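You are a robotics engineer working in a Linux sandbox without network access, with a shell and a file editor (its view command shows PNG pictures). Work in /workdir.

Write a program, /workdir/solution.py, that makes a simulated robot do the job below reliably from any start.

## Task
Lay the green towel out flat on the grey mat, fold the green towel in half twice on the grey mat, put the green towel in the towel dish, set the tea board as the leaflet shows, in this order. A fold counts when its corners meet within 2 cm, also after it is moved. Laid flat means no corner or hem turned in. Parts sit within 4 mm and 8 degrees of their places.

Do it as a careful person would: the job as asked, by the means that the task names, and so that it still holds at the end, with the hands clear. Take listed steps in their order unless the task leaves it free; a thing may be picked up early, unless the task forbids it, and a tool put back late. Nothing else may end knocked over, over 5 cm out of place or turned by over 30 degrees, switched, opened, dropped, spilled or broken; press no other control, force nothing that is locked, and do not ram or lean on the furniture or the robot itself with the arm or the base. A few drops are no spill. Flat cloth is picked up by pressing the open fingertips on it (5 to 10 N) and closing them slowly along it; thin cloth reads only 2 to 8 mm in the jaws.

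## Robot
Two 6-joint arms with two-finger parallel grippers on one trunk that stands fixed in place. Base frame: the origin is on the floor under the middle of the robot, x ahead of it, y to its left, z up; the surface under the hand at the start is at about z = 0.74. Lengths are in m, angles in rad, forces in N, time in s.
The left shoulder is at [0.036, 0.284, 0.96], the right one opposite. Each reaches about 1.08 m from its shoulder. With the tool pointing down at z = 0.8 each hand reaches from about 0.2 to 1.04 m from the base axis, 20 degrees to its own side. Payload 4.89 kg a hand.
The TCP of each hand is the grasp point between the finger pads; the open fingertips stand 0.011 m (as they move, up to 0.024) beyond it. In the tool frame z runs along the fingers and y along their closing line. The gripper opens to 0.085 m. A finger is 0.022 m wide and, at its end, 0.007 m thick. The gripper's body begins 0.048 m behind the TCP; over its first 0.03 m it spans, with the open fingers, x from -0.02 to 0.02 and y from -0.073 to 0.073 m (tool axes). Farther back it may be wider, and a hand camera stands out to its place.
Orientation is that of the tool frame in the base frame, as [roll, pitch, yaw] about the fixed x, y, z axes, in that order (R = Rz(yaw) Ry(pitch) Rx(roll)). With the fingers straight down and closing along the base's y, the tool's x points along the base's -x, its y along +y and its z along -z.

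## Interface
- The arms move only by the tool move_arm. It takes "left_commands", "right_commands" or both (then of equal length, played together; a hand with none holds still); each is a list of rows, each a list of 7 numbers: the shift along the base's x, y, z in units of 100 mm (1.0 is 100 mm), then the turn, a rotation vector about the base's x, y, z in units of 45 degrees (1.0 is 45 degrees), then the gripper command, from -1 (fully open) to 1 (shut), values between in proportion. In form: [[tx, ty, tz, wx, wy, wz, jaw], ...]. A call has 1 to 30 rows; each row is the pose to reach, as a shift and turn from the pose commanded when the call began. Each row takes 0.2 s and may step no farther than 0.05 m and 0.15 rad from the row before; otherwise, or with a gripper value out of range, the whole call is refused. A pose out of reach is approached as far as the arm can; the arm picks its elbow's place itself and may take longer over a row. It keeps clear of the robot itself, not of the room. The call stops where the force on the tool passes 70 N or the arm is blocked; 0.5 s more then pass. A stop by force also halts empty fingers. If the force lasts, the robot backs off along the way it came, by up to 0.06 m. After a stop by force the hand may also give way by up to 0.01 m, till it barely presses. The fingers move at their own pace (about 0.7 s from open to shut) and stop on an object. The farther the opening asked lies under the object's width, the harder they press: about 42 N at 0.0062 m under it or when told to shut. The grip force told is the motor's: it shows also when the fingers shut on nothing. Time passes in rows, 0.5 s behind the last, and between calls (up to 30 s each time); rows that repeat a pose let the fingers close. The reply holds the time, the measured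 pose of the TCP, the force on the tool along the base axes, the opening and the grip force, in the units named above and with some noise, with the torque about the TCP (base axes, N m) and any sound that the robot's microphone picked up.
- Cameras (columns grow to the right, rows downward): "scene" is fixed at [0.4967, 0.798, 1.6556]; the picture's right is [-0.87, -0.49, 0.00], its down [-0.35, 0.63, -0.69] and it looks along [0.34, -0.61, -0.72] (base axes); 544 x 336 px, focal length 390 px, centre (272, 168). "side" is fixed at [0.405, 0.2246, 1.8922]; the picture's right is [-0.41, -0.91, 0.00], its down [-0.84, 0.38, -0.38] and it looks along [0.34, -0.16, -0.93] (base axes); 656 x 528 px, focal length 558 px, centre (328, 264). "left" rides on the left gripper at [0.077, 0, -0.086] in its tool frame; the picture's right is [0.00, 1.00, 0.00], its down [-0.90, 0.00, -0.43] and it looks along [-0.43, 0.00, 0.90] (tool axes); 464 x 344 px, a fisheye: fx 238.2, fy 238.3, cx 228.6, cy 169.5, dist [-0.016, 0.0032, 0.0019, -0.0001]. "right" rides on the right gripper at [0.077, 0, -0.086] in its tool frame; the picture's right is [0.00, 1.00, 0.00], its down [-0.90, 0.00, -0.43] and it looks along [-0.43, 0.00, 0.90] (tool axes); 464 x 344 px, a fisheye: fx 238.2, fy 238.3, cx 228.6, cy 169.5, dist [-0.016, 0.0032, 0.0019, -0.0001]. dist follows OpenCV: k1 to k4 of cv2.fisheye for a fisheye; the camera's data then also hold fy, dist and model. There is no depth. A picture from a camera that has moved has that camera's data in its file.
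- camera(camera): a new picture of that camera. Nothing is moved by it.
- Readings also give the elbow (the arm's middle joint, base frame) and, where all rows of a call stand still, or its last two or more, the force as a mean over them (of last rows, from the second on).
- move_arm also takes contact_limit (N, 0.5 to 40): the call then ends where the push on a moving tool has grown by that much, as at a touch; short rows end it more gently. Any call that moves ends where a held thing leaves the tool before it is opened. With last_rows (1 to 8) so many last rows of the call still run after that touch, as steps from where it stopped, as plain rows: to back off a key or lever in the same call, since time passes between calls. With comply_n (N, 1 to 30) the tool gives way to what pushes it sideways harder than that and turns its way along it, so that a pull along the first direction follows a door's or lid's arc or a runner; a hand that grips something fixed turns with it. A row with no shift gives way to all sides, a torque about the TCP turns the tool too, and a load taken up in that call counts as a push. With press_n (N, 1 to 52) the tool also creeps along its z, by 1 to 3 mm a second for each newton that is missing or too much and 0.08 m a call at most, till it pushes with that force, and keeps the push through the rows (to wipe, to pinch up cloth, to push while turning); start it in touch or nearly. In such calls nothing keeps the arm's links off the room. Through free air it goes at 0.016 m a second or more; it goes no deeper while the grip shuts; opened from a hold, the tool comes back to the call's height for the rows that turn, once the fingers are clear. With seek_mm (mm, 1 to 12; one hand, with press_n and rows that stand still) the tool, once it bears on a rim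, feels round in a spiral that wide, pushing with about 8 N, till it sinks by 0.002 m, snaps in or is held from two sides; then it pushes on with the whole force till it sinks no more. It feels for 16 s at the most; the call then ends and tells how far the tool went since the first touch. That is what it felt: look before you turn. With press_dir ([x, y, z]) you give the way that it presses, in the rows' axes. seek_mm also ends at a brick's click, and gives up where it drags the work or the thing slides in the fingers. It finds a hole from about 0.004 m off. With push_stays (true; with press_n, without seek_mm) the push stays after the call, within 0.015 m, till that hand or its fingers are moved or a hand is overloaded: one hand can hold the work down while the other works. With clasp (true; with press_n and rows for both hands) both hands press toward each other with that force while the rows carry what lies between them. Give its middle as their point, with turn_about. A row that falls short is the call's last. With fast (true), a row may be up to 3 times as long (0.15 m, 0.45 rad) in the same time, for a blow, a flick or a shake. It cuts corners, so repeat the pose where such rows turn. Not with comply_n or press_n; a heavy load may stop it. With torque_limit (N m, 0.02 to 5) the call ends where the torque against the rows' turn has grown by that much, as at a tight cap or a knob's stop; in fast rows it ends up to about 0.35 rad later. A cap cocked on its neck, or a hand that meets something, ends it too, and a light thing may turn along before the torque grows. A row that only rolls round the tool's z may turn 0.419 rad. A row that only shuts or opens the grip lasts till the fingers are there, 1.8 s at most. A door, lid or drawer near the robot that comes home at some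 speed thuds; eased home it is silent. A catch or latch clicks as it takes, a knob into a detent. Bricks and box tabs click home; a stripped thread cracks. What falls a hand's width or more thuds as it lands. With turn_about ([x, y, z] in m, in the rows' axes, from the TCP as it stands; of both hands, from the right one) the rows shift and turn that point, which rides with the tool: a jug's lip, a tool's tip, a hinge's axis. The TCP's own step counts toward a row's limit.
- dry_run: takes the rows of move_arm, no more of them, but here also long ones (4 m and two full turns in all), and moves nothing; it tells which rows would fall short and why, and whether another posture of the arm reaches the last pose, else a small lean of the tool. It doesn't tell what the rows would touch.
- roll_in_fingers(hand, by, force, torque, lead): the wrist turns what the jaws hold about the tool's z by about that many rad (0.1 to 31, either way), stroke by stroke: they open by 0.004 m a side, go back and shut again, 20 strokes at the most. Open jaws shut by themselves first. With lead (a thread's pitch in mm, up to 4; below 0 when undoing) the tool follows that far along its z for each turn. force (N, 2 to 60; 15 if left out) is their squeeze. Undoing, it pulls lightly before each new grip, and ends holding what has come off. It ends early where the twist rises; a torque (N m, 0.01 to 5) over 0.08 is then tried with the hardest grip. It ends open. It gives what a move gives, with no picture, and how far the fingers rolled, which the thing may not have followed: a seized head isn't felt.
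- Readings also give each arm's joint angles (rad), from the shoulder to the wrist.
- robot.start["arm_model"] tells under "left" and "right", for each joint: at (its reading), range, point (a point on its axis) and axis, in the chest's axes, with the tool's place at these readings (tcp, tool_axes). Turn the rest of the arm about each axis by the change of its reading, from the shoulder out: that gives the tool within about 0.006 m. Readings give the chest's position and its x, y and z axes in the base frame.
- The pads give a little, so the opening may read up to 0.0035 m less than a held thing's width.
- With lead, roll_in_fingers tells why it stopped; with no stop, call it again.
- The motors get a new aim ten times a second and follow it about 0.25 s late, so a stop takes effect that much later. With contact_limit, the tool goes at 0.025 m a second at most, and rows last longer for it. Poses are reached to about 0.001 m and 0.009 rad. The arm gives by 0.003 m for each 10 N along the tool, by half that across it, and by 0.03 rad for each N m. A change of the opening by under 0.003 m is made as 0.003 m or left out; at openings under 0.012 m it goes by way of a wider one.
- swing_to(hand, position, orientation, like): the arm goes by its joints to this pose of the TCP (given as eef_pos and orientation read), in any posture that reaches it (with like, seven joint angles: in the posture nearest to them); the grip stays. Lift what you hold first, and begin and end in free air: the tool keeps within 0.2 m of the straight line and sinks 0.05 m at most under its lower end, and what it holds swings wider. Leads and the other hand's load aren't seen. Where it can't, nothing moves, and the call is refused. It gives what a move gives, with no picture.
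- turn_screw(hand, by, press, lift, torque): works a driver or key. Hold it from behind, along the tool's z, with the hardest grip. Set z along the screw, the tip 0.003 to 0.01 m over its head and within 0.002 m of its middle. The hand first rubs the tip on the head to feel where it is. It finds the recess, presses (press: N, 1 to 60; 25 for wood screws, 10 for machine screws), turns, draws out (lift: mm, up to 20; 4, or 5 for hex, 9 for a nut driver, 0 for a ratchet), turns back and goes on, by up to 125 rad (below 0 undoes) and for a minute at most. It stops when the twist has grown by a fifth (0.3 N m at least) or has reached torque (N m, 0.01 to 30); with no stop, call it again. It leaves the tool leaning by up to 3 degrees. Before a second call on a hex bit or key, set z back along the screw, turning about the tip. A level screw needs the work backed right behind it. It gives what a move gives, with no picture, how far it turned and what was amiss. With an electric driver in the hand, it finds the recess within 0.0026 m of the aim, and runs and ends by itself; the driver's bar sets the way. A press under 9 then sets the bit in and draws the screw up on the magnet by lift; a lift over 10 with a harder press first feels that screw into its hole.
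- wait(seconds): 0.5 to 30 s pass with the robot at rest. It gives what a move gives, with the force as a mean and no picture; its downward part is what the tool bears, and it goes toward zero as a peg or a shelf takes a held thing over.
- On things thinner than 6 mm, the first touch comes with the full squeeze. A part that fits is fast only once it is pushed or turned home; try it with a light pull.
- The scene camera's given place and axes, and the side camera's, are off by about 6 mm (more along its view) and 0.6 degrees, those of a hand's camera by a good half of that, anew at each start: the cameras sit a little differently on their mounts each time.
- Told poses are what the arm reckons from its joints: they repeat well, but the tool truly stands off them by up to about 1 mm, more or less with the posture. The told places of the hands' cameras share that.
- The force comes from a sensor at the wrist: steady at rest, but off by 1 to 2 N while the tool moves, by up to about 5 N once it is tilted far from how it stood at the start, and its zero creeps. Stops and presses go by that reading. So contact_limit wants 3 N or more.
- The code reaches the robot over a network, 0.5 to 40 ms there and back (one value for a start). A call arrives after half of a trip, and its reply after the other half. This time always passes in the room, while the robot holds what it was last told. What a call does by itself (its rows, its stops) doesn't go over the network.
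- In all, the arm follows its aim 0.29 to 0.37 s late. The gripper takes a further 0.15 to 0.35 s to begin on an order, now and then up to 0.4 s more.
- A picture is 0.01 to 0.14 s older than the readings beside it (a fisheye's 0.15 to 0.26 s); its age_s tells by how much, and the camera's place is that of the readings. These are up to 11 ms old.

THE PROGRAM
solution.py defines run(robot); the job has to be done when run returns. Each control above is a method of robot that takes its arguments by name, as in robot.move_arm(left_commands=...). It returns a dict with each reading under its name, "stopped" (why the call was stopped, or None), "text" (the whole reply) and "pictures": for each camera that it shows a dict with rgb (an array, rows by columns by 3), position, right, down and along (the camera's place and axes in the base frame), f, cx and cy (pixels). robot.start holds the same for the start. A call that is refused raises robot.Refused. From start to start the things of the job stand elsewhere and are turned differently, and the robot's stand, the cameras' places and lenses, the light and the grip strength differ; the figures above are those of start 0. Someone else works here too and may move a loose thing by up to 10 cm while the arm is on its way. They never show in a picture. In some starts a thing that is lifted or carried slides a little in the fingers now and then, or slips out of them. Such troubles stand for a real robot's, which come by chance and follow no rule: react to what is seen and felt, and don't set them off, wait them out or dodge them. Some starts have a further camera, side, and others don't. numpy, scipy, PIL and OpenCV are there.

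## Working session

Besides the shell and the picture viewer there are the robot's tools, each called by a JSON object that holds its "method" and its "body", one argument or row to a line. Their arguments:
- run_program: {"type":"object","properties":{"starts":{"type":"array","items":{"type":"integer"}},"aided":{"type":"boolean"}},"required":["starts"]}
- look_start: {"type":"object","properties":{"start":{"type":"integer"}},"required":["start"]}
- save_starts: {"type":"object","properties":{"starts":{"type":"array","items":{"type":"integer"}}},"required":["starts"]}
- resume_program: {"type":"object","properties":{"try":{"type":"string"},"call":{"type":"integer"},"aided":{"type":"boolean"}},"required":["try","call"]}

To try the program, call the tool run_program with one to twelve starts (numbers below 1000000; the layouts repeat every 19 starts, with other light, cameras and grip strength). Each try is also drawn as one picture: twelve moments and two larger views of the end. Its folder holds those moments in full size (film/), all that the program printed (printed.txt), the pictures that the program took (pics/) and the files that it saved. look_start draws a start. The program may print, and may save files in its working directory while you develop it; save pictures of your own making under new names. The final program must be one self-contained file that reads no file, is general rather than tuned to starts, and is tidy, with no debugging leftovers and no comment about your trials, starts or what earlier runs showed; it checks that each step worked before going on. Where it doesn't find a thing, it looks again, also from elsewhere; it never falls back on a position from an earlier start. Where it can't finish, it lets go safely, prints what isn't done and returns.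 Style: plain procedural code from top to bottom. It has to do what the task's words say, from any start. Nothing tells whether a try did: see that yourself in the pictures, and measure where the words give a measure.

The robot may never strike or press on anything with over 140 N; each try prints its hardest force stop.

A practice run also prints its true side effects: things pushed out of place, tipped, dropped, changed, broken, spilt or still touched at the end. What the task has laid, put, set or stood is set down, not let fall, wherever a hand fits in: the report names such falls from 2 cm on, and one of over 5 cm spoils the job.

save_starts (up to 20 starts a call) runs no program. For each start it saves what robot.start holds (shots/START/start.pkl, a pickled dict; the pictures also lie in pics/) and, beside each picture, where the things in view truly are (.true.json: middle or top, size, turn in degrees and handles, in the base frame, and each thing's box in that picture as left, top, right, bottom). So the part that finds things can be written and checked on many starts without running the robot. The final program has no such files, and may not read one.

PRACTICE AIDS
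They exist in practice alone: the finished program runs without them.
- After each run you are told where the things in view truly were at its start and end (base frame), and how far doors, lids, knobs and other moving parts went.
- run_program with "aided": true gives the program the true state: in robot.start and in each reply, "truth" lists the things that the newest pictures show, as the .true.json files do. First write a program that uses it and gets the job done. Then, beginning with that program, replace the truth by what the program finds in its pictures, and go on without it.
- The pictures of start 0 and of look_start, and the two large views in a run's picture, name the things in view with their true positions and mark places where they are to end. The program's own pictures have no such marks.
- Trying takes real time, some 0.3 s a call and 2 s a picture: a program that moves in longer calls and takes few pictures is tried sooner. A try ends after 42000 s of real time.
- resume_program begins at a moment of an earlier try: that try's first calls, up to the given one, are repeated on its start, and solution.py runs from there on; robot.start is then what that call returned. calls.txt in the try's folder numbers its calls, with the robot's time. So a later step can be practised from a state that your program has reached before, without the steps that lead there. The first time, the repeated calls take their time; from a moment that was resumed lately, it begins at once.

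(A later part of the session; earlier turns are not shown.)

```bash
cd /workdir && cat dev/main.py dev/e34.py dev/e32.py all.sh
```

```text
def persist(job, recover, tries, *args):
    """Does a job; whenever it goes wrong, the hands are made free and it is done over."""
    for attempt in range(1, tries + 1):
        try:
            return job(*args)
        except (Trouble, ValueError, IndexError) as trouble:
            log("TROUBLE", trouble); say("trouble")
            print(f"{job.__name__}, attempt {attempt}: {trouble}")
            if recover:
                persist(recover, None, 3)
    raise Trouble(f"{job.__name__} failed {tries} times")


def release():
    """Both grippers open where they are."""
    S["laden"] = False
    move(**{h: (None, None, min(0.085, width(h) + 0.02)) for h in HANDS}, hold=3)


def run(robot):
    begin(robot)
    undone = ["laying out, folding and putting away the towel", "setting the tea board"]
    try:
        persist(locate_mat, None, 3)
        persist(put_towel_away, put_down, 16)
        undone.pop(0)
        set_board()
        undone.pop(0)
    except Trouble as trouble:
        log("GAVE UP", trouble)
        print("Stopped:", trouble)
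        with contextlib.suppress(Trouble):
            release()
    snap("right", "end"); say("end")
    print("Not done: " + "; ".join(undone) if undone else "The towel lies folded in its dish and the tea board is set.")


def put_towel_away():
    pick_up()
    take_diagonal()
    lay_triangle()
    take_apex()
    lay_sheet()
    walk_on()
    fold_one(smooth())
    hem = bare_margin(folded(survey("one"), (TOWEL / 2, TOWEL), 0.013, 0.012))
    fold_two(*pinch_middle(box(survey("staggered")), hem))
    S["done"] = True
    loose_corners(folded(survey("two"), TOWEL / 2, 0.04, 0.04), TOP + 0.002, "cornermat")


def run(robot):
    begin(robot)
    S["wide"] = 0.06 if which() % 2 else 0.04
    log("VARIANT", S["wide"])
    with contextlib.suppress(Trouble):
        persist(locate_mat, None, 3)
        persist(put_towel_away, None, 1)


def run(robot):
    begin(robot)
    with contextlib.suppress(Trouble):
        persist(locate_mat, None, 3)
        persist(put_towel_away, None, 1)
        print("lies folded")
#!/bin/bash
cd /workdir; ./mk.sh dev/tsee.py dev/fl.py dev/f5.py dev/tea.py dev/main.py "$@"
```

```bash
cd /workdir && cat dev/lib.py
```

```text
import contextlib
import re

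import numpy as np
import cv2
from scipy import ndimage, optimize
from scipy.spatial.transform import Rotation as Rot

HANDS = ("left", "right")
DOWN = np.diag([-1.0, 1.0, -1.0])
UP = np.array([0.0, 0.0, 1.0])
TOP = 0.741
MAT = 0.42
DISH = 0.205
TOWEL = 0.317
BOARD = (0.176, 0.138)
TABLE = 0.74
BOARD_TOP = 0.756
S = {}


class Trouble(Exception):
    """A step did not go as it should."""


def V(*a):
    return np.array(a, float)


def flat(a):
    return V(np.cos(a), np.sin(a), 0)


def lifted(p, z=0.0):
    return V(p[0], p[1], z)


def angle(v):
    return np.arctan2(v[1], v[0])


def wrap(a):
    return (a + np.pi) % (2 * np.pi) - np.pi


def unit(v):
    v = np.asarray(v, float)
    return v / (np.linalg.norm(v) + 1e-12)


def turn(axis, angle):
    return Rot.from_rotvec(unit(axis) * angle).as_matrix()


def tool(yaw=0.0, lean=0.0, toward=0.0):
    """Fingers down, turned by yaw, then leaned so that they point toward that heading."""
    return turn([np.sin(toward), -np.cos(toward), 0], lean) @ turn([0, 0, 1], yaw) @ DOWN


def begin(robot):
    S.update(robot=robot, now=robot.start, laden=False, handled=False, jaw={}, fix={h: np.zeros(6) for h in HANDS})
    for h in HANDS:
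        w = robot.start[h + "_gripper_width"]
        S["jaw"][h] = 0.0 if w < 0.015 else w


def pose(h):
    r = S["now"]
    return np.array(r[h + "_eef_pos"]), Rot.from_euler("xyz", r[h + "_orientation"]).as_matrix()


def note(r):
    S["now"] = r
    return r


def rows_for(h, path):
    p0, R0 = pose(h)
    return [[*((p - p0) / 0.1), *(Rot.from_matrix(R @ R0.T).as_rotvec() / (np.pi / 4)),
             float(np.clip(1 - 2 * w / 0.085, -1, 1))] for p, R, w in path]


def between(h, a, b, t, twist=0.0):
    rv = Rot.from_matrix(b[1] @ a[1].T).as_rotvec()
    return (a[0] + (b[0] - a[0]) * t, Rot.from_rotvec(rv * t).as_matrix() @ a[1] @ turn([0, 0, 1], twist * t),
            a[2] + (b[2] - a[2]) * t)


def unwinding(h, a, b):
    """The whole turn about the tool's z, if any, that keeps the last joint off its stop between two poses."""
    rolls = [links(h, *between(h, a, b, t)[:2])["roll"] for t in np.linspace(0, 1, 9)]
    return np.unwrap(rolls)[-1] - rolls[-1]


def move(left=None, right=None, step=0.045, spin=0.14, hold=0, **opts):
    """Each hand gets a list of waypoints (p, R, opening); None entries keep the last."""
    goals = {h: g for h, g in (("left", left), ("right", right)) if g is not None}
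    goals = {h: (g if isinstance(g, list) else [g]) for h, g in goals.items()}
    last = {h: (*pose(h), S["jaw"][h]) for h in goals}
    paths = {h: [] for h in goals}
    for k in range(max(map(len, goals.values()))):
        nxt, twist, n = {}, {}, 1
        for h, g in goals.items():
            w = tuple(g[min(k, len(g) - 1)]) + (None,) * 3
            nxt[h] = tuple(last[h][i] if w[i] is None else w[i] for i in range(3))
            twist[h] = unwinding(h, last[h], nxt[h])
            turned = between(h, last[h], nxt[h], 0.01, twist[h])[1] @ last[h][1].T
            n = max(n, np.linalg.norm(nxt[h][0] - last[h][0]) / step, 100 * Rot.from_matrix(turned).magnitude() / spin)
        n = int(np.ceil(n))
        for h in goals:
            paths[h] += [between(h, last[h], nxt[h], t, twist[h]) for t in np.arange(1, n + 1) / n]
        last = nxt
    for h in goals:
        paths[h] += [paths[h][-1]] * hold
    for h in goals:
        for p, R, _ in paths[h]:
            if not feasible(h, p, R, -0.003):
                log("INFEASIBLE", h, p.round(3), {k: np.round(v, 3).tolist() for k, v in links(h, p, R).items() if k not in ("elbow", "across")})
                raise Trouble("a place is out of the " + h + " arm's reach")
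    for first in range(0, len(paths[h]), 30):
        rows = {h: paths[h][first:first + 30] for h in goals}
        try:
            r = note(S["robot"].move_arm(**{h + "_commands": rows_for(h, rows[h]) for h in goals}, **opts))
        except S["robot"].Refused as refusal:
            raise Trouble(str(refusal))
        why = r["stopped"] or ""
        row = re.search(r"row (\d+)", why)
        last = (int(row[1]) if row else len(rows[h])) - 1
        S["jaw"].update({h: rows[h][last][2] for h in goals})
        if S["laden"] and not squeezes("right"):
            say("LOST")
            raise Trouble("a thing slipped out of the fingers")
        if "left the tool" in why:
            say("flicker")
            return move(**{h: paths[h][first + last:] for h in goals}, step=step, spin=spin, **opts)
        if why and "contact_limit" in opts:
            break
        if why or "out of reach" in r["text"]:
            say("STOPPED")
            raise Trouble(why or "an arm fell short")
    return r


def go(h, *way, **opts):
    return move(**{h: list(way)}, **opts)


def shot(h, name=""):
    return corrected(S["robot"].camera(camera=h)["pictures"][h], S["fix"][h])


def axes(pic):
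    return np.array([pic["right"], pic["down"], pic["along"]], float)


def project(pic, P):
    q = (np.asarray(P, float) - pic["position"]) @ axes(pic).T
    if "dist" not in pic:
        return q[..., :2] / np.maximum(q[..., 2:], 1e-6) * pic["f"] + [pic["cx"], pic["cy"]]
    r = np.hypot(q[..., 0], q[..., 1]) + 1e-12
    t = np.arctan2(r, q[..., 2])
    d = t * (1 + sum(k * t ** (2 * i + 2) for i, k in enumerate(pic["dist"]))) / r
    return q[..., :2] * d[..., None] * [pic["f"], pic["fy"]] + [pic["cx"], pic["cy"]]


def rays(pic, uv):
    m = (np.asarray(uv, float) - [pic["cx"], pic["cy"]]) / [pic["f"], pic.get("fy", pic["f"])]
    if "dist" not in pic:
        q = np.concatenate([m, np.ones_like(m[..., :1])], -1)
    else:
        d = np.linalg.norm(m, axis=-1, keepdims=True) + 1e-12
        t = d
        for _ in range(5):
            t = d / (1 + sum(k * t ** (2 * i + 2) for i, k in enumerate(pic["dist"])))
        q = np.concatenate([m / d * np.sin(t), np.cos(t)], -1)
    q = q @ axes(pic)
    return q / np.linalg.norm(q, axis=-1, keepdims=True)


def on_plane(pic, uv, z):
    d = rays(pic, uv)
    return pic["position"] + d * ((z - pic["position"][2]) / d[..., 2:])


def links(h, p, R):
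    """Elbow, forearm end and wrist centre for a tool pose, the reach to spare and the last joint's turn."""
    model = S["robot"].start["arm_model"][h]
    base = np.array(model["point"][0]) + S["robot"].start["chest position"]
    side = 1.0 if h == "right" else -1.0
    wrist = p - 0.242 * R[:, 2]
    d = wrist - base
    a = np.arctan2(d[1], d[0]) - side * np.arcsin(min(1.0, 0.134 / np.hypot(d[0], d[1])))
    out, across = np.array([np.cos(a), np.sin(a), 0]), np.array([-np.sin(a), np.cos(a), 0])
    u = unit(np.cross(R[:, 2], across))
    end = wrist - 0.1 * u - side * 0.134 * across
    r, z = (end - base) @ out, (end - base)[2]
    far = np.hypot(r, z)
    rise = np.arctan2(z, r) + np.arccos(np.clip((far ** 2 + 0.425 ** 2 - 0.392 ** 2) / (0.85 * far), -1, 1))
    elbow = base + 0.425 * (np.cos(rise) * out + [0, 0, np.sin(rise)])
    bend = np.arctan2(u[2], u @ out) - np.arctan2((end - elbow)[2], (end - elbow) @ out)
    return dict(elbow=elbow, end=end, wrist=wrist, across=side * across, spare=0.817 - far, bend=bend,
                roll=np.arctan2(-R[:, 1] @ u, -R[:, 0] @ u), skew=abs(R[:, 2] @ across))


def feasible(h, p, R, spare=0.015):
    k = links(h, p, R)
    clear = all(k[j][2] > 0.872 - max(0, 0.565 - k[j][0]) for j in ("end", "wrist"))
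    return clear and k["spare"] > spare and k["skew"] < 0.93 and abs(k["roll"]) < 3.03 and k["bend"] < 3.12 - 3 * spare


def width(h):
    return S["now"][h + "_gripper_width"]


def squeezes(h):
    return S["now"][h + "_finger_force"] > 4


def heading(h, p):
    """The direction in which the arm stretches to reach p."""
    base = np.array(S["robot"].start["arm_model"][h]["point"][0]) + S["robot"].start["chest position"]
    d = (p - base)[:2]
    return angle(d) + (1 if h == "left" else -1) * np.arcsin(0.134 / np.linalg.norm(d))


def point(head, lean, roll=0.0):
    """Fingers leaned from straight down toward a heading, then rolled about their own line."""
    return tool(head, lean, head) @ turn(UP, roll)


def upright(h, p, yaw, level=0.62, spare=0.016, least=0.0):
    """Fingers down and turned by yaw; leaned only as far as the reach needs, up to level about their closing line."""
    out = flat(heading(h, p))
    side = flat(yaw) * (1 if flat(yaw) @ out > 0 else -1)
    for k in np.arange(least, 1.2, 0.02):
        R = turn(np.cross(out, UP), max(0, k - level)) @ tool(yaw, min(k, level), angle(side))
        if links(h, over(p, R, 0.0), R)["spare"] > spare:
            break
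    return R


def tip_length(opening):
    """How far the fingertips stand beyond the TCP."""
    return 0.024 - 0.05715 * (1 - np.sqrt(1 - ((opening / 2 - 0.0054) / 0.05715) ** 2))


def fingertips(h):
    p, R = pose(h)
    return p + R[:, 2] * tip_length(min(width(h), 0.085))


def over(p, R, opening):
    """The TCP's place at which the lowest point between the fingertips is at p."""
    return p - R[:, 2] * tip_length(opening) - R[:, 0] * 0.011 * np.clip(-R[2, 0] * 10, -1, 1)


def resting(p, R, opening=0.0):
    """The waypoint that brings the lower fingertip to p's height."""
    return over(p + UP * abs(R[2, 1]) * (opening / 2 + 0.007), R, opening), R, opening


def tips(h, p, yaw, opening=0.0, **leaning):
    """The waypoint that brings the fingertips to p, as upright as the reach allows."""
    return resting(p, upright(h, p, yaw, **leaning), opening)


def drawn_in(h, p, spare=0.005):
    """The waypoint at p with the tool's present axes, drawn in as far as the reach needs."""
    while links(h, p, pose(h)[1])["spare"] < spare:
        p = p - 0.004 * flat(heading(h, p))
    return (p,)


def at_height(h, z, spare=0.005):
    return drawn_in(h, lifted(pose(h)[0], z), spare)


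def aside(h):
    """The waypoint that takes a hand outward, away from the other one."""
    p, R = pose(h)
    ways = [drawn_in(h, p + [0, shift if h == "left" else -shift, 0.02]) for shift in (0.1, 0.06, 0.03)]
    return next((way for way in ways if feasible(h, way[0], R, 0)), (p,))


def above(h, z):
    return at_height(h, max(pose(h)[0][2], z))


def wrench(h):
    """The force on the tool, and the torque about the middle between the fingertips."""
    force, torque = (V(*S["now"][h + key]) for key in ("_wrist_force", "_torque"))
    return force, torque - np.cross(fingertips(h) - pose(h)[0], force)
```

```bash
cd /workdir && cat dev/fl.py
```

```text
def on_mat(x, y, z=0.0):
    """A place given from the mat's middle, with its height over the mat."""
    return S["mat"] + [x, y, TOP + z]


def survey(name=""):
    """The towel's outline as the left hand sees it from over the mat."""
    for y in (0, -0.05):
        go("left", above("left", 0.86), (on_mat(-0.11, y, 0.35), point(0, 0.1), 0.085), hold=2)
        rim = outline(shot("left", name), S["mat"])
        if rim is not None:
            return rim
    raise Trouble("the green towel does not lie on the mat")


def parking(h):
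    """The waypoints that take a hand out of the other one's way."""
    return [above(h, 0.86), (on_mat(-0.3, 0.15, 0.38), point(-0.1, 0.5)) if h == "left" else (on_mat(-0.27, -0.42, 0.22), point(0.7, 0.3))]


def locate_mat():
    """Finds the mat, and learns from its edges how both hand cameras sit on their mounts."""
    S["fix"] = {h: np.zeros(6) for h in HANDS}
    move(left=above("left", 1.09), right=above("right", 1.12))
    for y in (0.35, 0.1, 0.6):
        go("left", (V(0.72, y, 1.09), point(0, 0.12), 0.085), hold=2)
        pics = [shot("left", "cal")]
        found = find_mat(pics[0], V(0.8, y))
        if found:
            break
    else:
        raise Trouble("the grey mat was not found")
    S["mat"] = found[0]
    for x, y, spin in ((-0.04, 0.05, -1.5), (-0.12, 0.1, 0.0), (-0.12, -0.1, 0.0), (-0.04, -0.05, 1.5)):
        go("left", (on_mat(x, y, 0.22), tool(spin)), hold=3)
        pics.append(shot("left", "cal"))
    S["fix"]["left"], S["mat"], yaw = calibrate(pics, *found, 0.05)
    go("left", *parking("left"))
    pics = []
    for x, y, z, spin in ((-0.17, -0.16, 0.33, 0.7), (-0.14, -0.15, 0.2, 2.2), (-0.1, -0.2, 0.2, -0.8)):
        go("right", tips("right", on_mat(x, y, z), spin, 0.085, level=0), hold=2)
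        pics.append(shot("right", "cal"))
    S["fix"]["right"] = calibrate(pics, S["mat"], yaw, 0.002)[0]
    board = find_board(pics[-1], on_mat(-0.1, -0.3))
    S["edge"] = S["mat"][1] - MAT / 2 + 0.015
    if board:
        S["edge"] = max(S["edge"], board[0][1] + abs(V(np.sin(board[1]), np.cos(board[1]))) @ BOARD / 2 + 0.03)
    S["front"], S["side"] = S["mat"][0] - 0.243, S["mat"][1] - 0.68
    S["lane"] = max(min(S["mat"][1] - 0.03, 0.4), S["edge"] - 0.008 + TOWEL / 2)


def pressing(force):
    return dict(press_n=force, press_dir=[0, 0, -1])


def stand(jobs, opening, force=7, height=0.08):
    """The open fingertips are set down and levelled till both press. A job is their middle, closing direction and the tool's axes."""
    rise = dict.fromkeys(jobs, 0.0)

    def aim(h, height=0.0):
        middle, out, R = jobs[h]
        R = turn(np.cross(UP, out), rise[h] / (opening + 0.007)) @ R
        behind = lifted(R[:, 2]) * max(0, height - 0.01) / R[2, 2]
        return over(lifted(middle, TOP + height) + behind, R, opening), R, opening

    move(**{h: [aim(h, height), aim(h, 0.025)] for h in jobs}, hold=3)
    free = {h: wrench(h) for h in jobs}
    move(**{h: [aim(h, 0.01), aim(h, 0.003)] for h in jobs}, contact_limit=6)
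    for _ in range(6):
        move(**{h: (None, aim(h)[1]) for h in jobs}, hold=3, **pressing(force))
        push = {h: (wrench(h)[0] - free[h][0])[2] for h in jobs}
        share = {h: (free[h][1] - wrench(h)[1]) @ np.cross(UP, jobs[h][1]) / max(2, push[h]) / (opening / 2 + 0.0035) for h in jobs}
        log("   share", *["%s %.2f F%.1f rise%.1f z%.4f lean%.2f" % (h[0], share[h], push[h], rise[h] * 1000, fingertips(h)[2], np.arccos(-pose(h)[1][2, 2])) for h in jobs])
        if all(push[h] > 0.65 * force and abs(share[h]) < 0.55 for h in jobs):
            break
        for h in jobs:
            rise[h] -= 0.0006 * np.clip(share[h], -1, 1) * (push[h] > 0.5 * force)


def gather(hands, opening, force=7, lift=0.03, advance=None):
    """The fingertips close slowly while they press, at first advancing, and lift the ridge of cloth that rises between them."""
    move(**{h: [(pose(h)[0] + (advance[h] * min(1, (opening - w) / 0.02) if advance else 0), None, w)
                for w in np.linspace(opening, 0, int(opening / 0.004) + 1)[1:]] for h in hands}, hold=2, **pressing(force))
    move(**{h: above(h, pose(h)[0][2] + lift) for h in hands})
    log("RESULT", {h[0]: width(h) for h in hands})


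def pinch(jobs, opening, force=7, lift=0.03):
    stand(jobs, opening, force)
    gather(list(jobs), opening, force, lift)


def grip(h, middle, out, yaw, least=0.0, spare=0.02):
    """A job for pinch, with the fingers as upright as the reach allows; at its limit they are turned a little, to stay level."""
    toward = np.sign(np.sin(2 * (heading(h, middle) - yaw)))
    for skew in np.arange(0, 0.55, 0.05):
        R = upright(h, lifted(middle, TOP), yaw + toward * skew, spare=spare, least=least)
        if abs(R[2, 1]) < 1e-6:
            break
    return middle, turn(UP, toward * skew) @ out, R


def holds(h):
    return S["jaw"][h] == 0 and width(h) > 0.0005


def over_heap(h, place):
    """The tool's axes for a pinch at that place. The right hand leans so that its forearm stays over this table."""
    if h == "left":
        return upright(h, place, heading(h, place), spare=0.03, least=0.1)
    lean = 0.15
    while lean < 0.5 and links(h, place, point(-1.1, lean))["end"][1] < S["side"] + 0.02:
        lean += 0.03
    R = point(-1.1, lean)
    while lean < 0.7 and not feasible(h, over(place, R, 0.04), R, 0.03):
        lean += 0.03
        R = point(-0.6, lean)
    return R


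def lift_heap(h):
    """The hand pinches the towel well inside its rim, if it lies on that hand's part of the table."""
    place, half = (on_mat(0, -0.08), 0.33) if h == "left" else (on_mat(0.1, -0.55), 0.25)
    go(h, above(h, 1.1), (lifted(place, 1.1) + [-0.1, 0.06, 0], tool(0, 0.25), 0.085), hold=2)
    for attempt in range(9):
        mask = towel_mask(shot(h, "heap"), place, half, TOP + 0.01)
        depth = ndimage.distance_transform_edt(mask) if mask is not None else np.zeros((1, 1))
        inner = np.argwhere(depth > min(30 + 3 * attempt, max(20, depth.max() - 3)))[:, ::-1] * 0.001 + place[:2] - half
        inner = inner[inner[:, 0] > S["front"] + 0.02]
        if not len(inner):
            break
        found = lifted(inner[np.argmin(np.linalg.norm(inner - S["mat"][:2], axis=1) if h == "left" else inner @ flat(-0.45)[:2])], TOP)
        moved, place, R = np.linalg.norm(found - place), found, over_heap(h, found)
        log("heap", h, found, moved)
        if moved < 0.03 and pose(h)[0][2] < 1.0:
            pinch({h: (place, R[:, 1], R)}, 0.04, lift=0.1)
            if width(h) > 0.0019 - 0.0001 * attempt:
                return True
            go(h, at_height(h, TOP + 0.04), (None, None, 0.04), hold=3)
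        go(h, (place - 0.2 * R[:, 2] + [0, 0.01, 0], R, 0.085), hold=2)
    go(h, above(h, 1.1), *parking(h)[1:])
    return False


def pick_up():
    """The hands look for the towel in turn, the left one first once it has been handled. It ends up hanging from the right one."""
    h = next((h for h in (HANDS if S["handled"] else HANDS[::-1]) if lift_heap(h)), None)
    if h is None:
        raise Trouble("the green towel was not found or could not be picked up")
    S["handled"] = True
    if h == "right":
        go("right", above("right", 1.03), (on_mat(-0.01, -0.45, 0.48), point(0.3, 0.9)),
           (on_mat(-0.07, -0.22, 0.62), point(heading("right", on_mat(-0.07, -0.22)), 1.35)))
    else:
        go("left", above("left", 1.15))
        hang_from_left()
        catch_lowest("right", 0.55, 1.7)
        pass_over("right")


def withdraw(hands=HANDS):
    """The open fingers rise slowly off the towel, and the right hand makes way."""
    move(**{h: above(h, min(pose(h)[0][2], 0.83) + 0.03) for h in hands}, step=0.01)
    move(**{h: above(h, 0.86) for h in hands})
    if "right" in hands:
        go("right", *parking("right"))


def put_down():
    """The hands draw apart and back, and whatever one still holds of the towel is lowered onto the mat.

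    If the towel was lost in the air, both grippers first shut to feel whether it has caught on a finger.
    """
    shut = [h for h in HANDS if S["jaw"][h] == 0]
    if shut and not any(map(holds, HANDS)) and all(pose(h)[0][2] > 1.0 for h in HANDS):
        move(**{h: (None, None, 0.0) for h in HANDS}, hold=2)
    keeper = next((h for h in [*filter(holds, HANDS), *shut] if pose(h)[0][2] > 0.8 or pose(h)[0][0] < S["front"] + 0.03), None)
    free = [h for h in HANDS if h != keeper]
    move(**{h: (None, None, max(0.05, S["jaw"][h])) for h in free}, hold=3)
    move(**{h: above(h, 0.8) for h in HANDS}, step=0.01)
    if np.linalg.norm((pose("left")[0] - pose("right")[0])[:2]) < 0.35:
        move(**{h: aside(h) for h in HANDS}, step=0.025)
    for h in free:
        go(h, *parking(h))
    if keeper:
        go(keeper, at_height(keeper, max(1.25, pose(keeper)[0][2]), 0.03), *[tips(keeper, on_mat(-0.08, -0.1, z), heading(keeper, S["mat"]), least=0.2) for z in (0.5, 0.03)])
        go(keeper, (None, None, 0.085), hold=3)
        withdraw([keeper])
        go(keeper, *parking(keeper))


def catch_lowest(h, head, lean):
    """The hand takes the lowest tip of the towel that hangs from the other. Gives the length that hung."""
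    other, deeper = HANDS[h == "left"], 0.0
    for _ in range(5):
        top, pics = fingertips(other), []
        for swing in (-0.5, 0.0, 0.5):
            go(h, (lifted(top, 1.14) - 0.16 * flat(head + swing), point(head + swing, 1.2), 0.07), hold=2 + 12 * (not pics))
            pics.append(shot(h, "hang"))
        tip = hanging_tip(pics, top)
        if not holds(other) or tip is None and top[2] < 1.37:
            raise Trouble("the towel fell")
        if tip is None:
            go(other, at_height(other, pose(other)[0][2] + 1.35 - top[2]), step=0.03)
            continue
        log("TIP", h[0], tip.round(3), "len %.3f" % (top[2] - tip[2]), *([(tip - S["own"][np.argmin(np.linalg.norm(S["own"] - tip, axis=1))]).round(3), "lowest", S["own"][:, 2].min()] if "own" in S else []))
        change = np.clip(top[2] + 1.11 - tip[2], 1.34, 1.55) - top[2]
        if abs(change) > 0.015:
            go(other, at_height(other, pose(other)[0][2] + change), step=0.03)
            if abs(change) > 0.09:
                continue
            tip = tip + fingertips(other) - top
        aim, slope = tip + (0.008 + deeper) * UP + 0.5 * deeper * flat(head), lean
        while slope > 1.4 and not feasible(h, aim - 0.1 * unit(point(head, slope)[:, 2] + flat(head)), point(head, slope)):
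            slope -= 0.05
        R = point(head, slope)
        go(h, (aim - 0.1 * unit(R[:, 2] + flat(head)), R), (aim - 0.05 * R[:, 2],), (aim - 0.004 * R[:, 2],))
        go(h, (None, None, 0.0)); say("corner")
        if holds(h):
            return fingertips(other)[2] - tip[2]
        snap(h, "missed")
        deeper += 0.012
        go(h, (None, None, 0.07), (aim - 0.13 * flat(head),), hold=2)
    raise Trouble("no corner of the hanging towel could be caught")


def hang_from_left():
    p, R = pose("right")
    high = V(S["mat"][0] - 0.13, 0.6 * S["mat"][1] + 0.01, 1.5)
    move(left=[(lifted(high, 1.3) + [0, 0.04, 0], point(0.0, 1.2, 2.5)), (high, point(0.25, 1.14, 2.85))],
         right=[(p - 0.1 * R[:, 2] - [0, 0.03, 0],), (lifted(high, 1.14) - 0.18 * flat(0.1), point(0.1, 1.2), 0.07)])


def pass_over(keeper):
    """Both hands come level with the towel slack between them, and the other one lets go."""
    apart = max(0.17, 0.8 * np.linalg.norm(pose("left")[0] - pose("right")[0])) * V(0.15, -0.99, 0)
    if keeper == "left":
        p = on_mat(-0.07, -0.06, 0.5)
        move(left=(p, point(-0.3, 1.5, 1.4)), right=(p + apart, point(0.5, 1.2)))
    else:
        p = on_mat(-0.07, -0.24, 0.58)
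        move(left=(p - apart, point(0.0, 1.2, 2.0)), right=(p, point(heading("right", p), 1.35)))
    if not holds(keeper):
        raise Trouble("the towel slipped out of the fingers")
    go(HANDS[keeper == "left"], (None, None, 0.07))
    if keeper == "right":
        p, R = pose("left")
        go("left", (p - 0.1 * R[:, 2],), (on_mat(-0.26, -0.05, 0.4), point(-0.3, 1.2)))


def take_diagonal():
    """Starting from the right hand's hold, the hands take the lowest tip in turn until they hold opposite corners."""
    for _ in range(4):
        catch_lowest("left", -0.3, 2.0)
        pass_over("left")
        hang_from_left()
        if catch_lowest("right", 0.55, 1.7) > 1.17 * TOWEL:
            return
        pass_over("right")
    raise Trouble("the towel did not hang out by a corner")


def cloth_frame(along, normal, bend):
    """The tool's axes when the cloth leaves the jaws along that line, bent by that much from the fingers."""
    t = V(-np.sin(bend), 0, -np.cos(bend))
    return np.c_[along, normal, np.cross(along, normal)] @ np.c_[t, [0, 1, 0], np.cross(t, [0, 1, 0])].T


def lay_triangle():
    """The towel is laid doubled along its diagonal, its free corners away from the robot; the right hand keeps its corner."""
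    (pl, Rl), (pr, Rr) = pose("left"), pose("right")
    span = np.linalg.norm(pl - pr) - 0.01
    along, ahead = flat(1.36), flat(1.36 - np.pi / 2)

    def both(forward, height, pitch, span, rise=0.0):
        p = on_mat(-0.2, -0.22, 0.06 + height) + ahead * forward
        normal = -UP * np.cos(pitch) - ahead * np.sin(pitch)
        return (p + along * span + rise * UP, cloth_frame(-along, -normal, 1.75)), (p, cloth_frame(along, normal, 1.7))

    left, right = both(0.24, 0.26, 0.15, span)
    ways = dict(left=[], right=[])
    for t in (0.25, 0.5, 0.75, 1.0):
        middle = (pl + pr) / 2 * (1 - t) + (left[0] + right[0]) / 2 * t
        half = unit(unit(pl - pr) * (1 - t) + along * t) * span / 2
        ways["left"].append((middle + half, between("left", (pl, Rl, 0), (*left, 0), t)[1]))
        ways["right"].append((middle - half, between("right", (pr, Rr, 0), (*right, 0), t)[1]))
    move(**ways)
    way = [both(*w, span + 0.02, rise) for *w, rise in
           ((0.24, 0.19, 0.35, 0), (0.17, 0.13, 0.55, 0), (0.02, 0.01, 0.85, 0.03), (0, 0, 0.85, 0.04))]
    move(left=[w[0] for w in way], right=[w[1] for w in way], step=0.03); say("triangle")
    p, R = pose("left")
    go("left", (p - 0.03 * along,), (None, None, 0.05), (None,), (None,), (p - 0.05 * R[:, 2] + 0.06 * UP,))


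def take_apex():
    """The left hand pinches the upper one of the triangle's two free corners."""
    for attempt in range(3):
        apex = max(vertices(survey("triangle")), key=lambda v: v["p"] @ flat(1.36 - np.pi / 2), default=None)
        if apex is None or not holds("right"):
            break
        hem = -apex["before"]
        inward = np.cross(UP, hem)
        middle = apex["p"] - hem * (0.018 + 0.008 * attempt) + inward * (0.031 + 0.004 * attempt)
        yaw = angle(hem) if hem[1] > -0.3 else angle(-hem)
        pinch({"left": grip("left", middle, inward, yaw)}, 0.04)
        if width("left") > 0.0034:
            raise Trouble("both free corners were pinched at once")
        if holds("left"):
            return
    raise Trouble("the towel's free corner could not be pinched")


def lay_sheet():
    """The towel, held by two neighbouring corners, is set down at its far hem and laid toward the robot.

    The held hem is let go beyond the table's edge, where it hangs out straight; the right hand waits till enough is seen to lie on the mat.
    """
    far = V(S["front"] + TOWEL - 0.04, S["lane"] - TOWEL / 2 + 0.03, TOP)

    def both(back, height, span):
        t = np.clip((0.3 - height) / 0.28, 0, 1)
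        p = far + [-back, 0, height]
        return {"left": (p + [0, span, 0.004 * t], tool(np.pi / 2, 0.35 + 0.3 * t)),
                "right": (p + [0.01 * t, 0, 0], point(0.68, 1.3 - 0.6 * min(1, 1.3 * t), -2.05 + 0.45 * t))}

    def apart():
        return np.linalg.norm((pose("left")[0] - pose("right")[0])[:2])

    move(**{h: [above(h, 1.0), w] for h, w in both(0.05, 0.35, min(TOWEL - 0.06, apart())).items()})
    go("left", (pose("left")[0] + [0, 0.06, 0],), contact_limit=3.5, step=0.02); say("stretched")
    span = apart() - 0.006
    log("span", span, far)
    move(**both(0, 0.325, span), step=0.02, hold=7)
    snap("left", "sheet")
    way = [both(back, height, span) for back, height in ((0.005, 0.295), (0.11, 0.19), (0.21, 0.09), (0.275, 0.04), (0.318, 0.005))]
    move(**{h: [w[h] for w in way] for h in HANDS}, step=0.025); say("laid")
    snap("left", "laid")
    for h in HANDS:
        if h == "right":
            far_corners(survey("spread"), 0.13)
        go(h, (None, None, 0.04), hold=4)
        go(h, (pose(h)[0] - 0.05 * pose(h)[1][:, 2],), step=0.015)
    go("right", (lifted(pose("right")[0], 0.84) - [0, 0.08, 0],), parking("right")[1])


def far_corners(rim, least):
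    """The right and the left far corner of the towel, which has to lie spread out and at least that far on the table."""
    tops = extremes(rim)[1:3]
    if np.linalg.norm(tops[0] - tops[1]) < 0.8 * TOWEL or tops[:, 0].min() < S["front"] + least:
        raise Trouble("the towel did not come down spread out")
    return tops


def walk_on():
    """Tugs at the two far corners in turn draw the towel onto the mat."""
    goals = np.array([V(S["mat"][0] + 0.12, S["lane"] + side * TOWEL / 2, 0) for side in (-1, 1)])
    for _ in range(14):
        tops = far_corners(survey("walk"), 0.07)
        lag, drift = (goals - tops)[:, 0], (goals - tops)[:, 1].mean()
        k = lag.argmax()
        if lag[k] < 0.009:
            break
        stroke, side = min(lag[k] + 0.004, np.ptp(lag) + 0.032, 0.065), 2 * k - 1
        way = V(stroke, side * 0.25 * stroke + np.clip(drift, -0.25 * stroke, 0.25 * stroke), 0)
        log("   walk", k, "lag %.3f %.3f" % tuple(lag), "hem %.3f" % np.linalg.norm(tops[0] - tops[1]), way.round(3))
        tug(tops[k] - [0.03, side * 0.043, 0], way, 11, 0.04)


def smooth():
    """Strokes of the fingertips unroll tips that are turned in and draw out what falls short of a square. Gives the towel's corners."""
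    strokes = np.zeros(16, int)
    for attempt in range(12):
        rim = survey("smooth")
        corners, ends, places = box(rim), lost_tips(rim), shortfalls(rim)
        lost, short = V(*[gap for _, gap in ends]), V(*[np.linalg.norm(way) for _, way in places])
        log("   smooth lost", (lost * 1000).round(), "short", (short * 1000).round().astype(int))
        if short.max() > 0.045 or abs(corners - S["mat"]).max() > MAT / 2 + 0.01:
            break
        if lost.max() > 0.007 + 0.0002 * attempt:
            k = 4 * lost.argmax()
            out = unit(corners[k // 4] - corners.mean(0))
            tip, gap = ends[k // 4]
            edge = lifted(rim[np.argmin(3 * abs((rim - tip[:2]) @ np.cross(UP, out)[:2]) - rim @ out[:2])])
            way, under = max(gap, short[k]) * out, (strokes[k] + (k in (4, 8))) % 3
        elif short.max() > 0.009 + 0.0006 * attempt:
            k = short.argmax()
            (edge, way), under = places[k], strokes[k] % 4 == 3
            out = unit(way) if k % 4 else unit(edge - corners.mean(0))
        else:
            log("FLAT", measure(rim)[1].round(3), "blunt %.3f" % measure(rim)[2], "strokes", attempt)
            return corners
        log("   stroke", k, under, (way * 1000).round())
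        if under:
            unroll(edge, out, 1 + (np.linalg.norm(way) > 0.02))
        else:
            tug(edge - 0.012 * out, way + 0.003 * unit(way), 4 + 3 * min(2, strokes[k]))
        strokes[k] += 1
    raise Trouble("the towel does not lie flat on the mat")


def unroll(edge, out, strokes):
    """Inward strokes roll out what is turned under at that edge; an outward one draws the towel straight again."""
    for k in range(strokes):
        tug(edge - (0.008 + 0.013 * k) * out, -0.028 * out)
    tug(edge - (0.015 + 0.013 * strokes) * out, 0.028 * strokes * out, 5)


def tug(start, way, force=4, opening=0.0, z=TOP):
    """The left hand's fingertips press on the cloth, which lies on the height z, and slide it along."""
    R = upright("left", lifted(start + way * (way[0] > 0), z), 0.0, spare=0.02)
    go("left", above("left", z + 0.05), *[resting(lifted(start, z + height), R, opening) for height in (0.07, 0.015)], hold=1)
    go("left", resting(lifted(start, z + 0.003), R, opening), step=0.008)
    go("left", (None,), hold=2, **pressing(force))
    go("left", (pose("left")[0] + way,), step=min(0.01, np.linalg.norm(way) / 2.9), hold=1, **pressing(force))


def measure(rim):
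    """The corners of an outline's rectangle, its two sides, and how far the outline keeps from the worst corner."""
    corners = box(rim)
    return corners, np.linalg.norm(corners[[1, 3]] - corners[0], axis=1), max(np.linalg.norm(rim - c[:2], axis=1).min() for c in corners)
```

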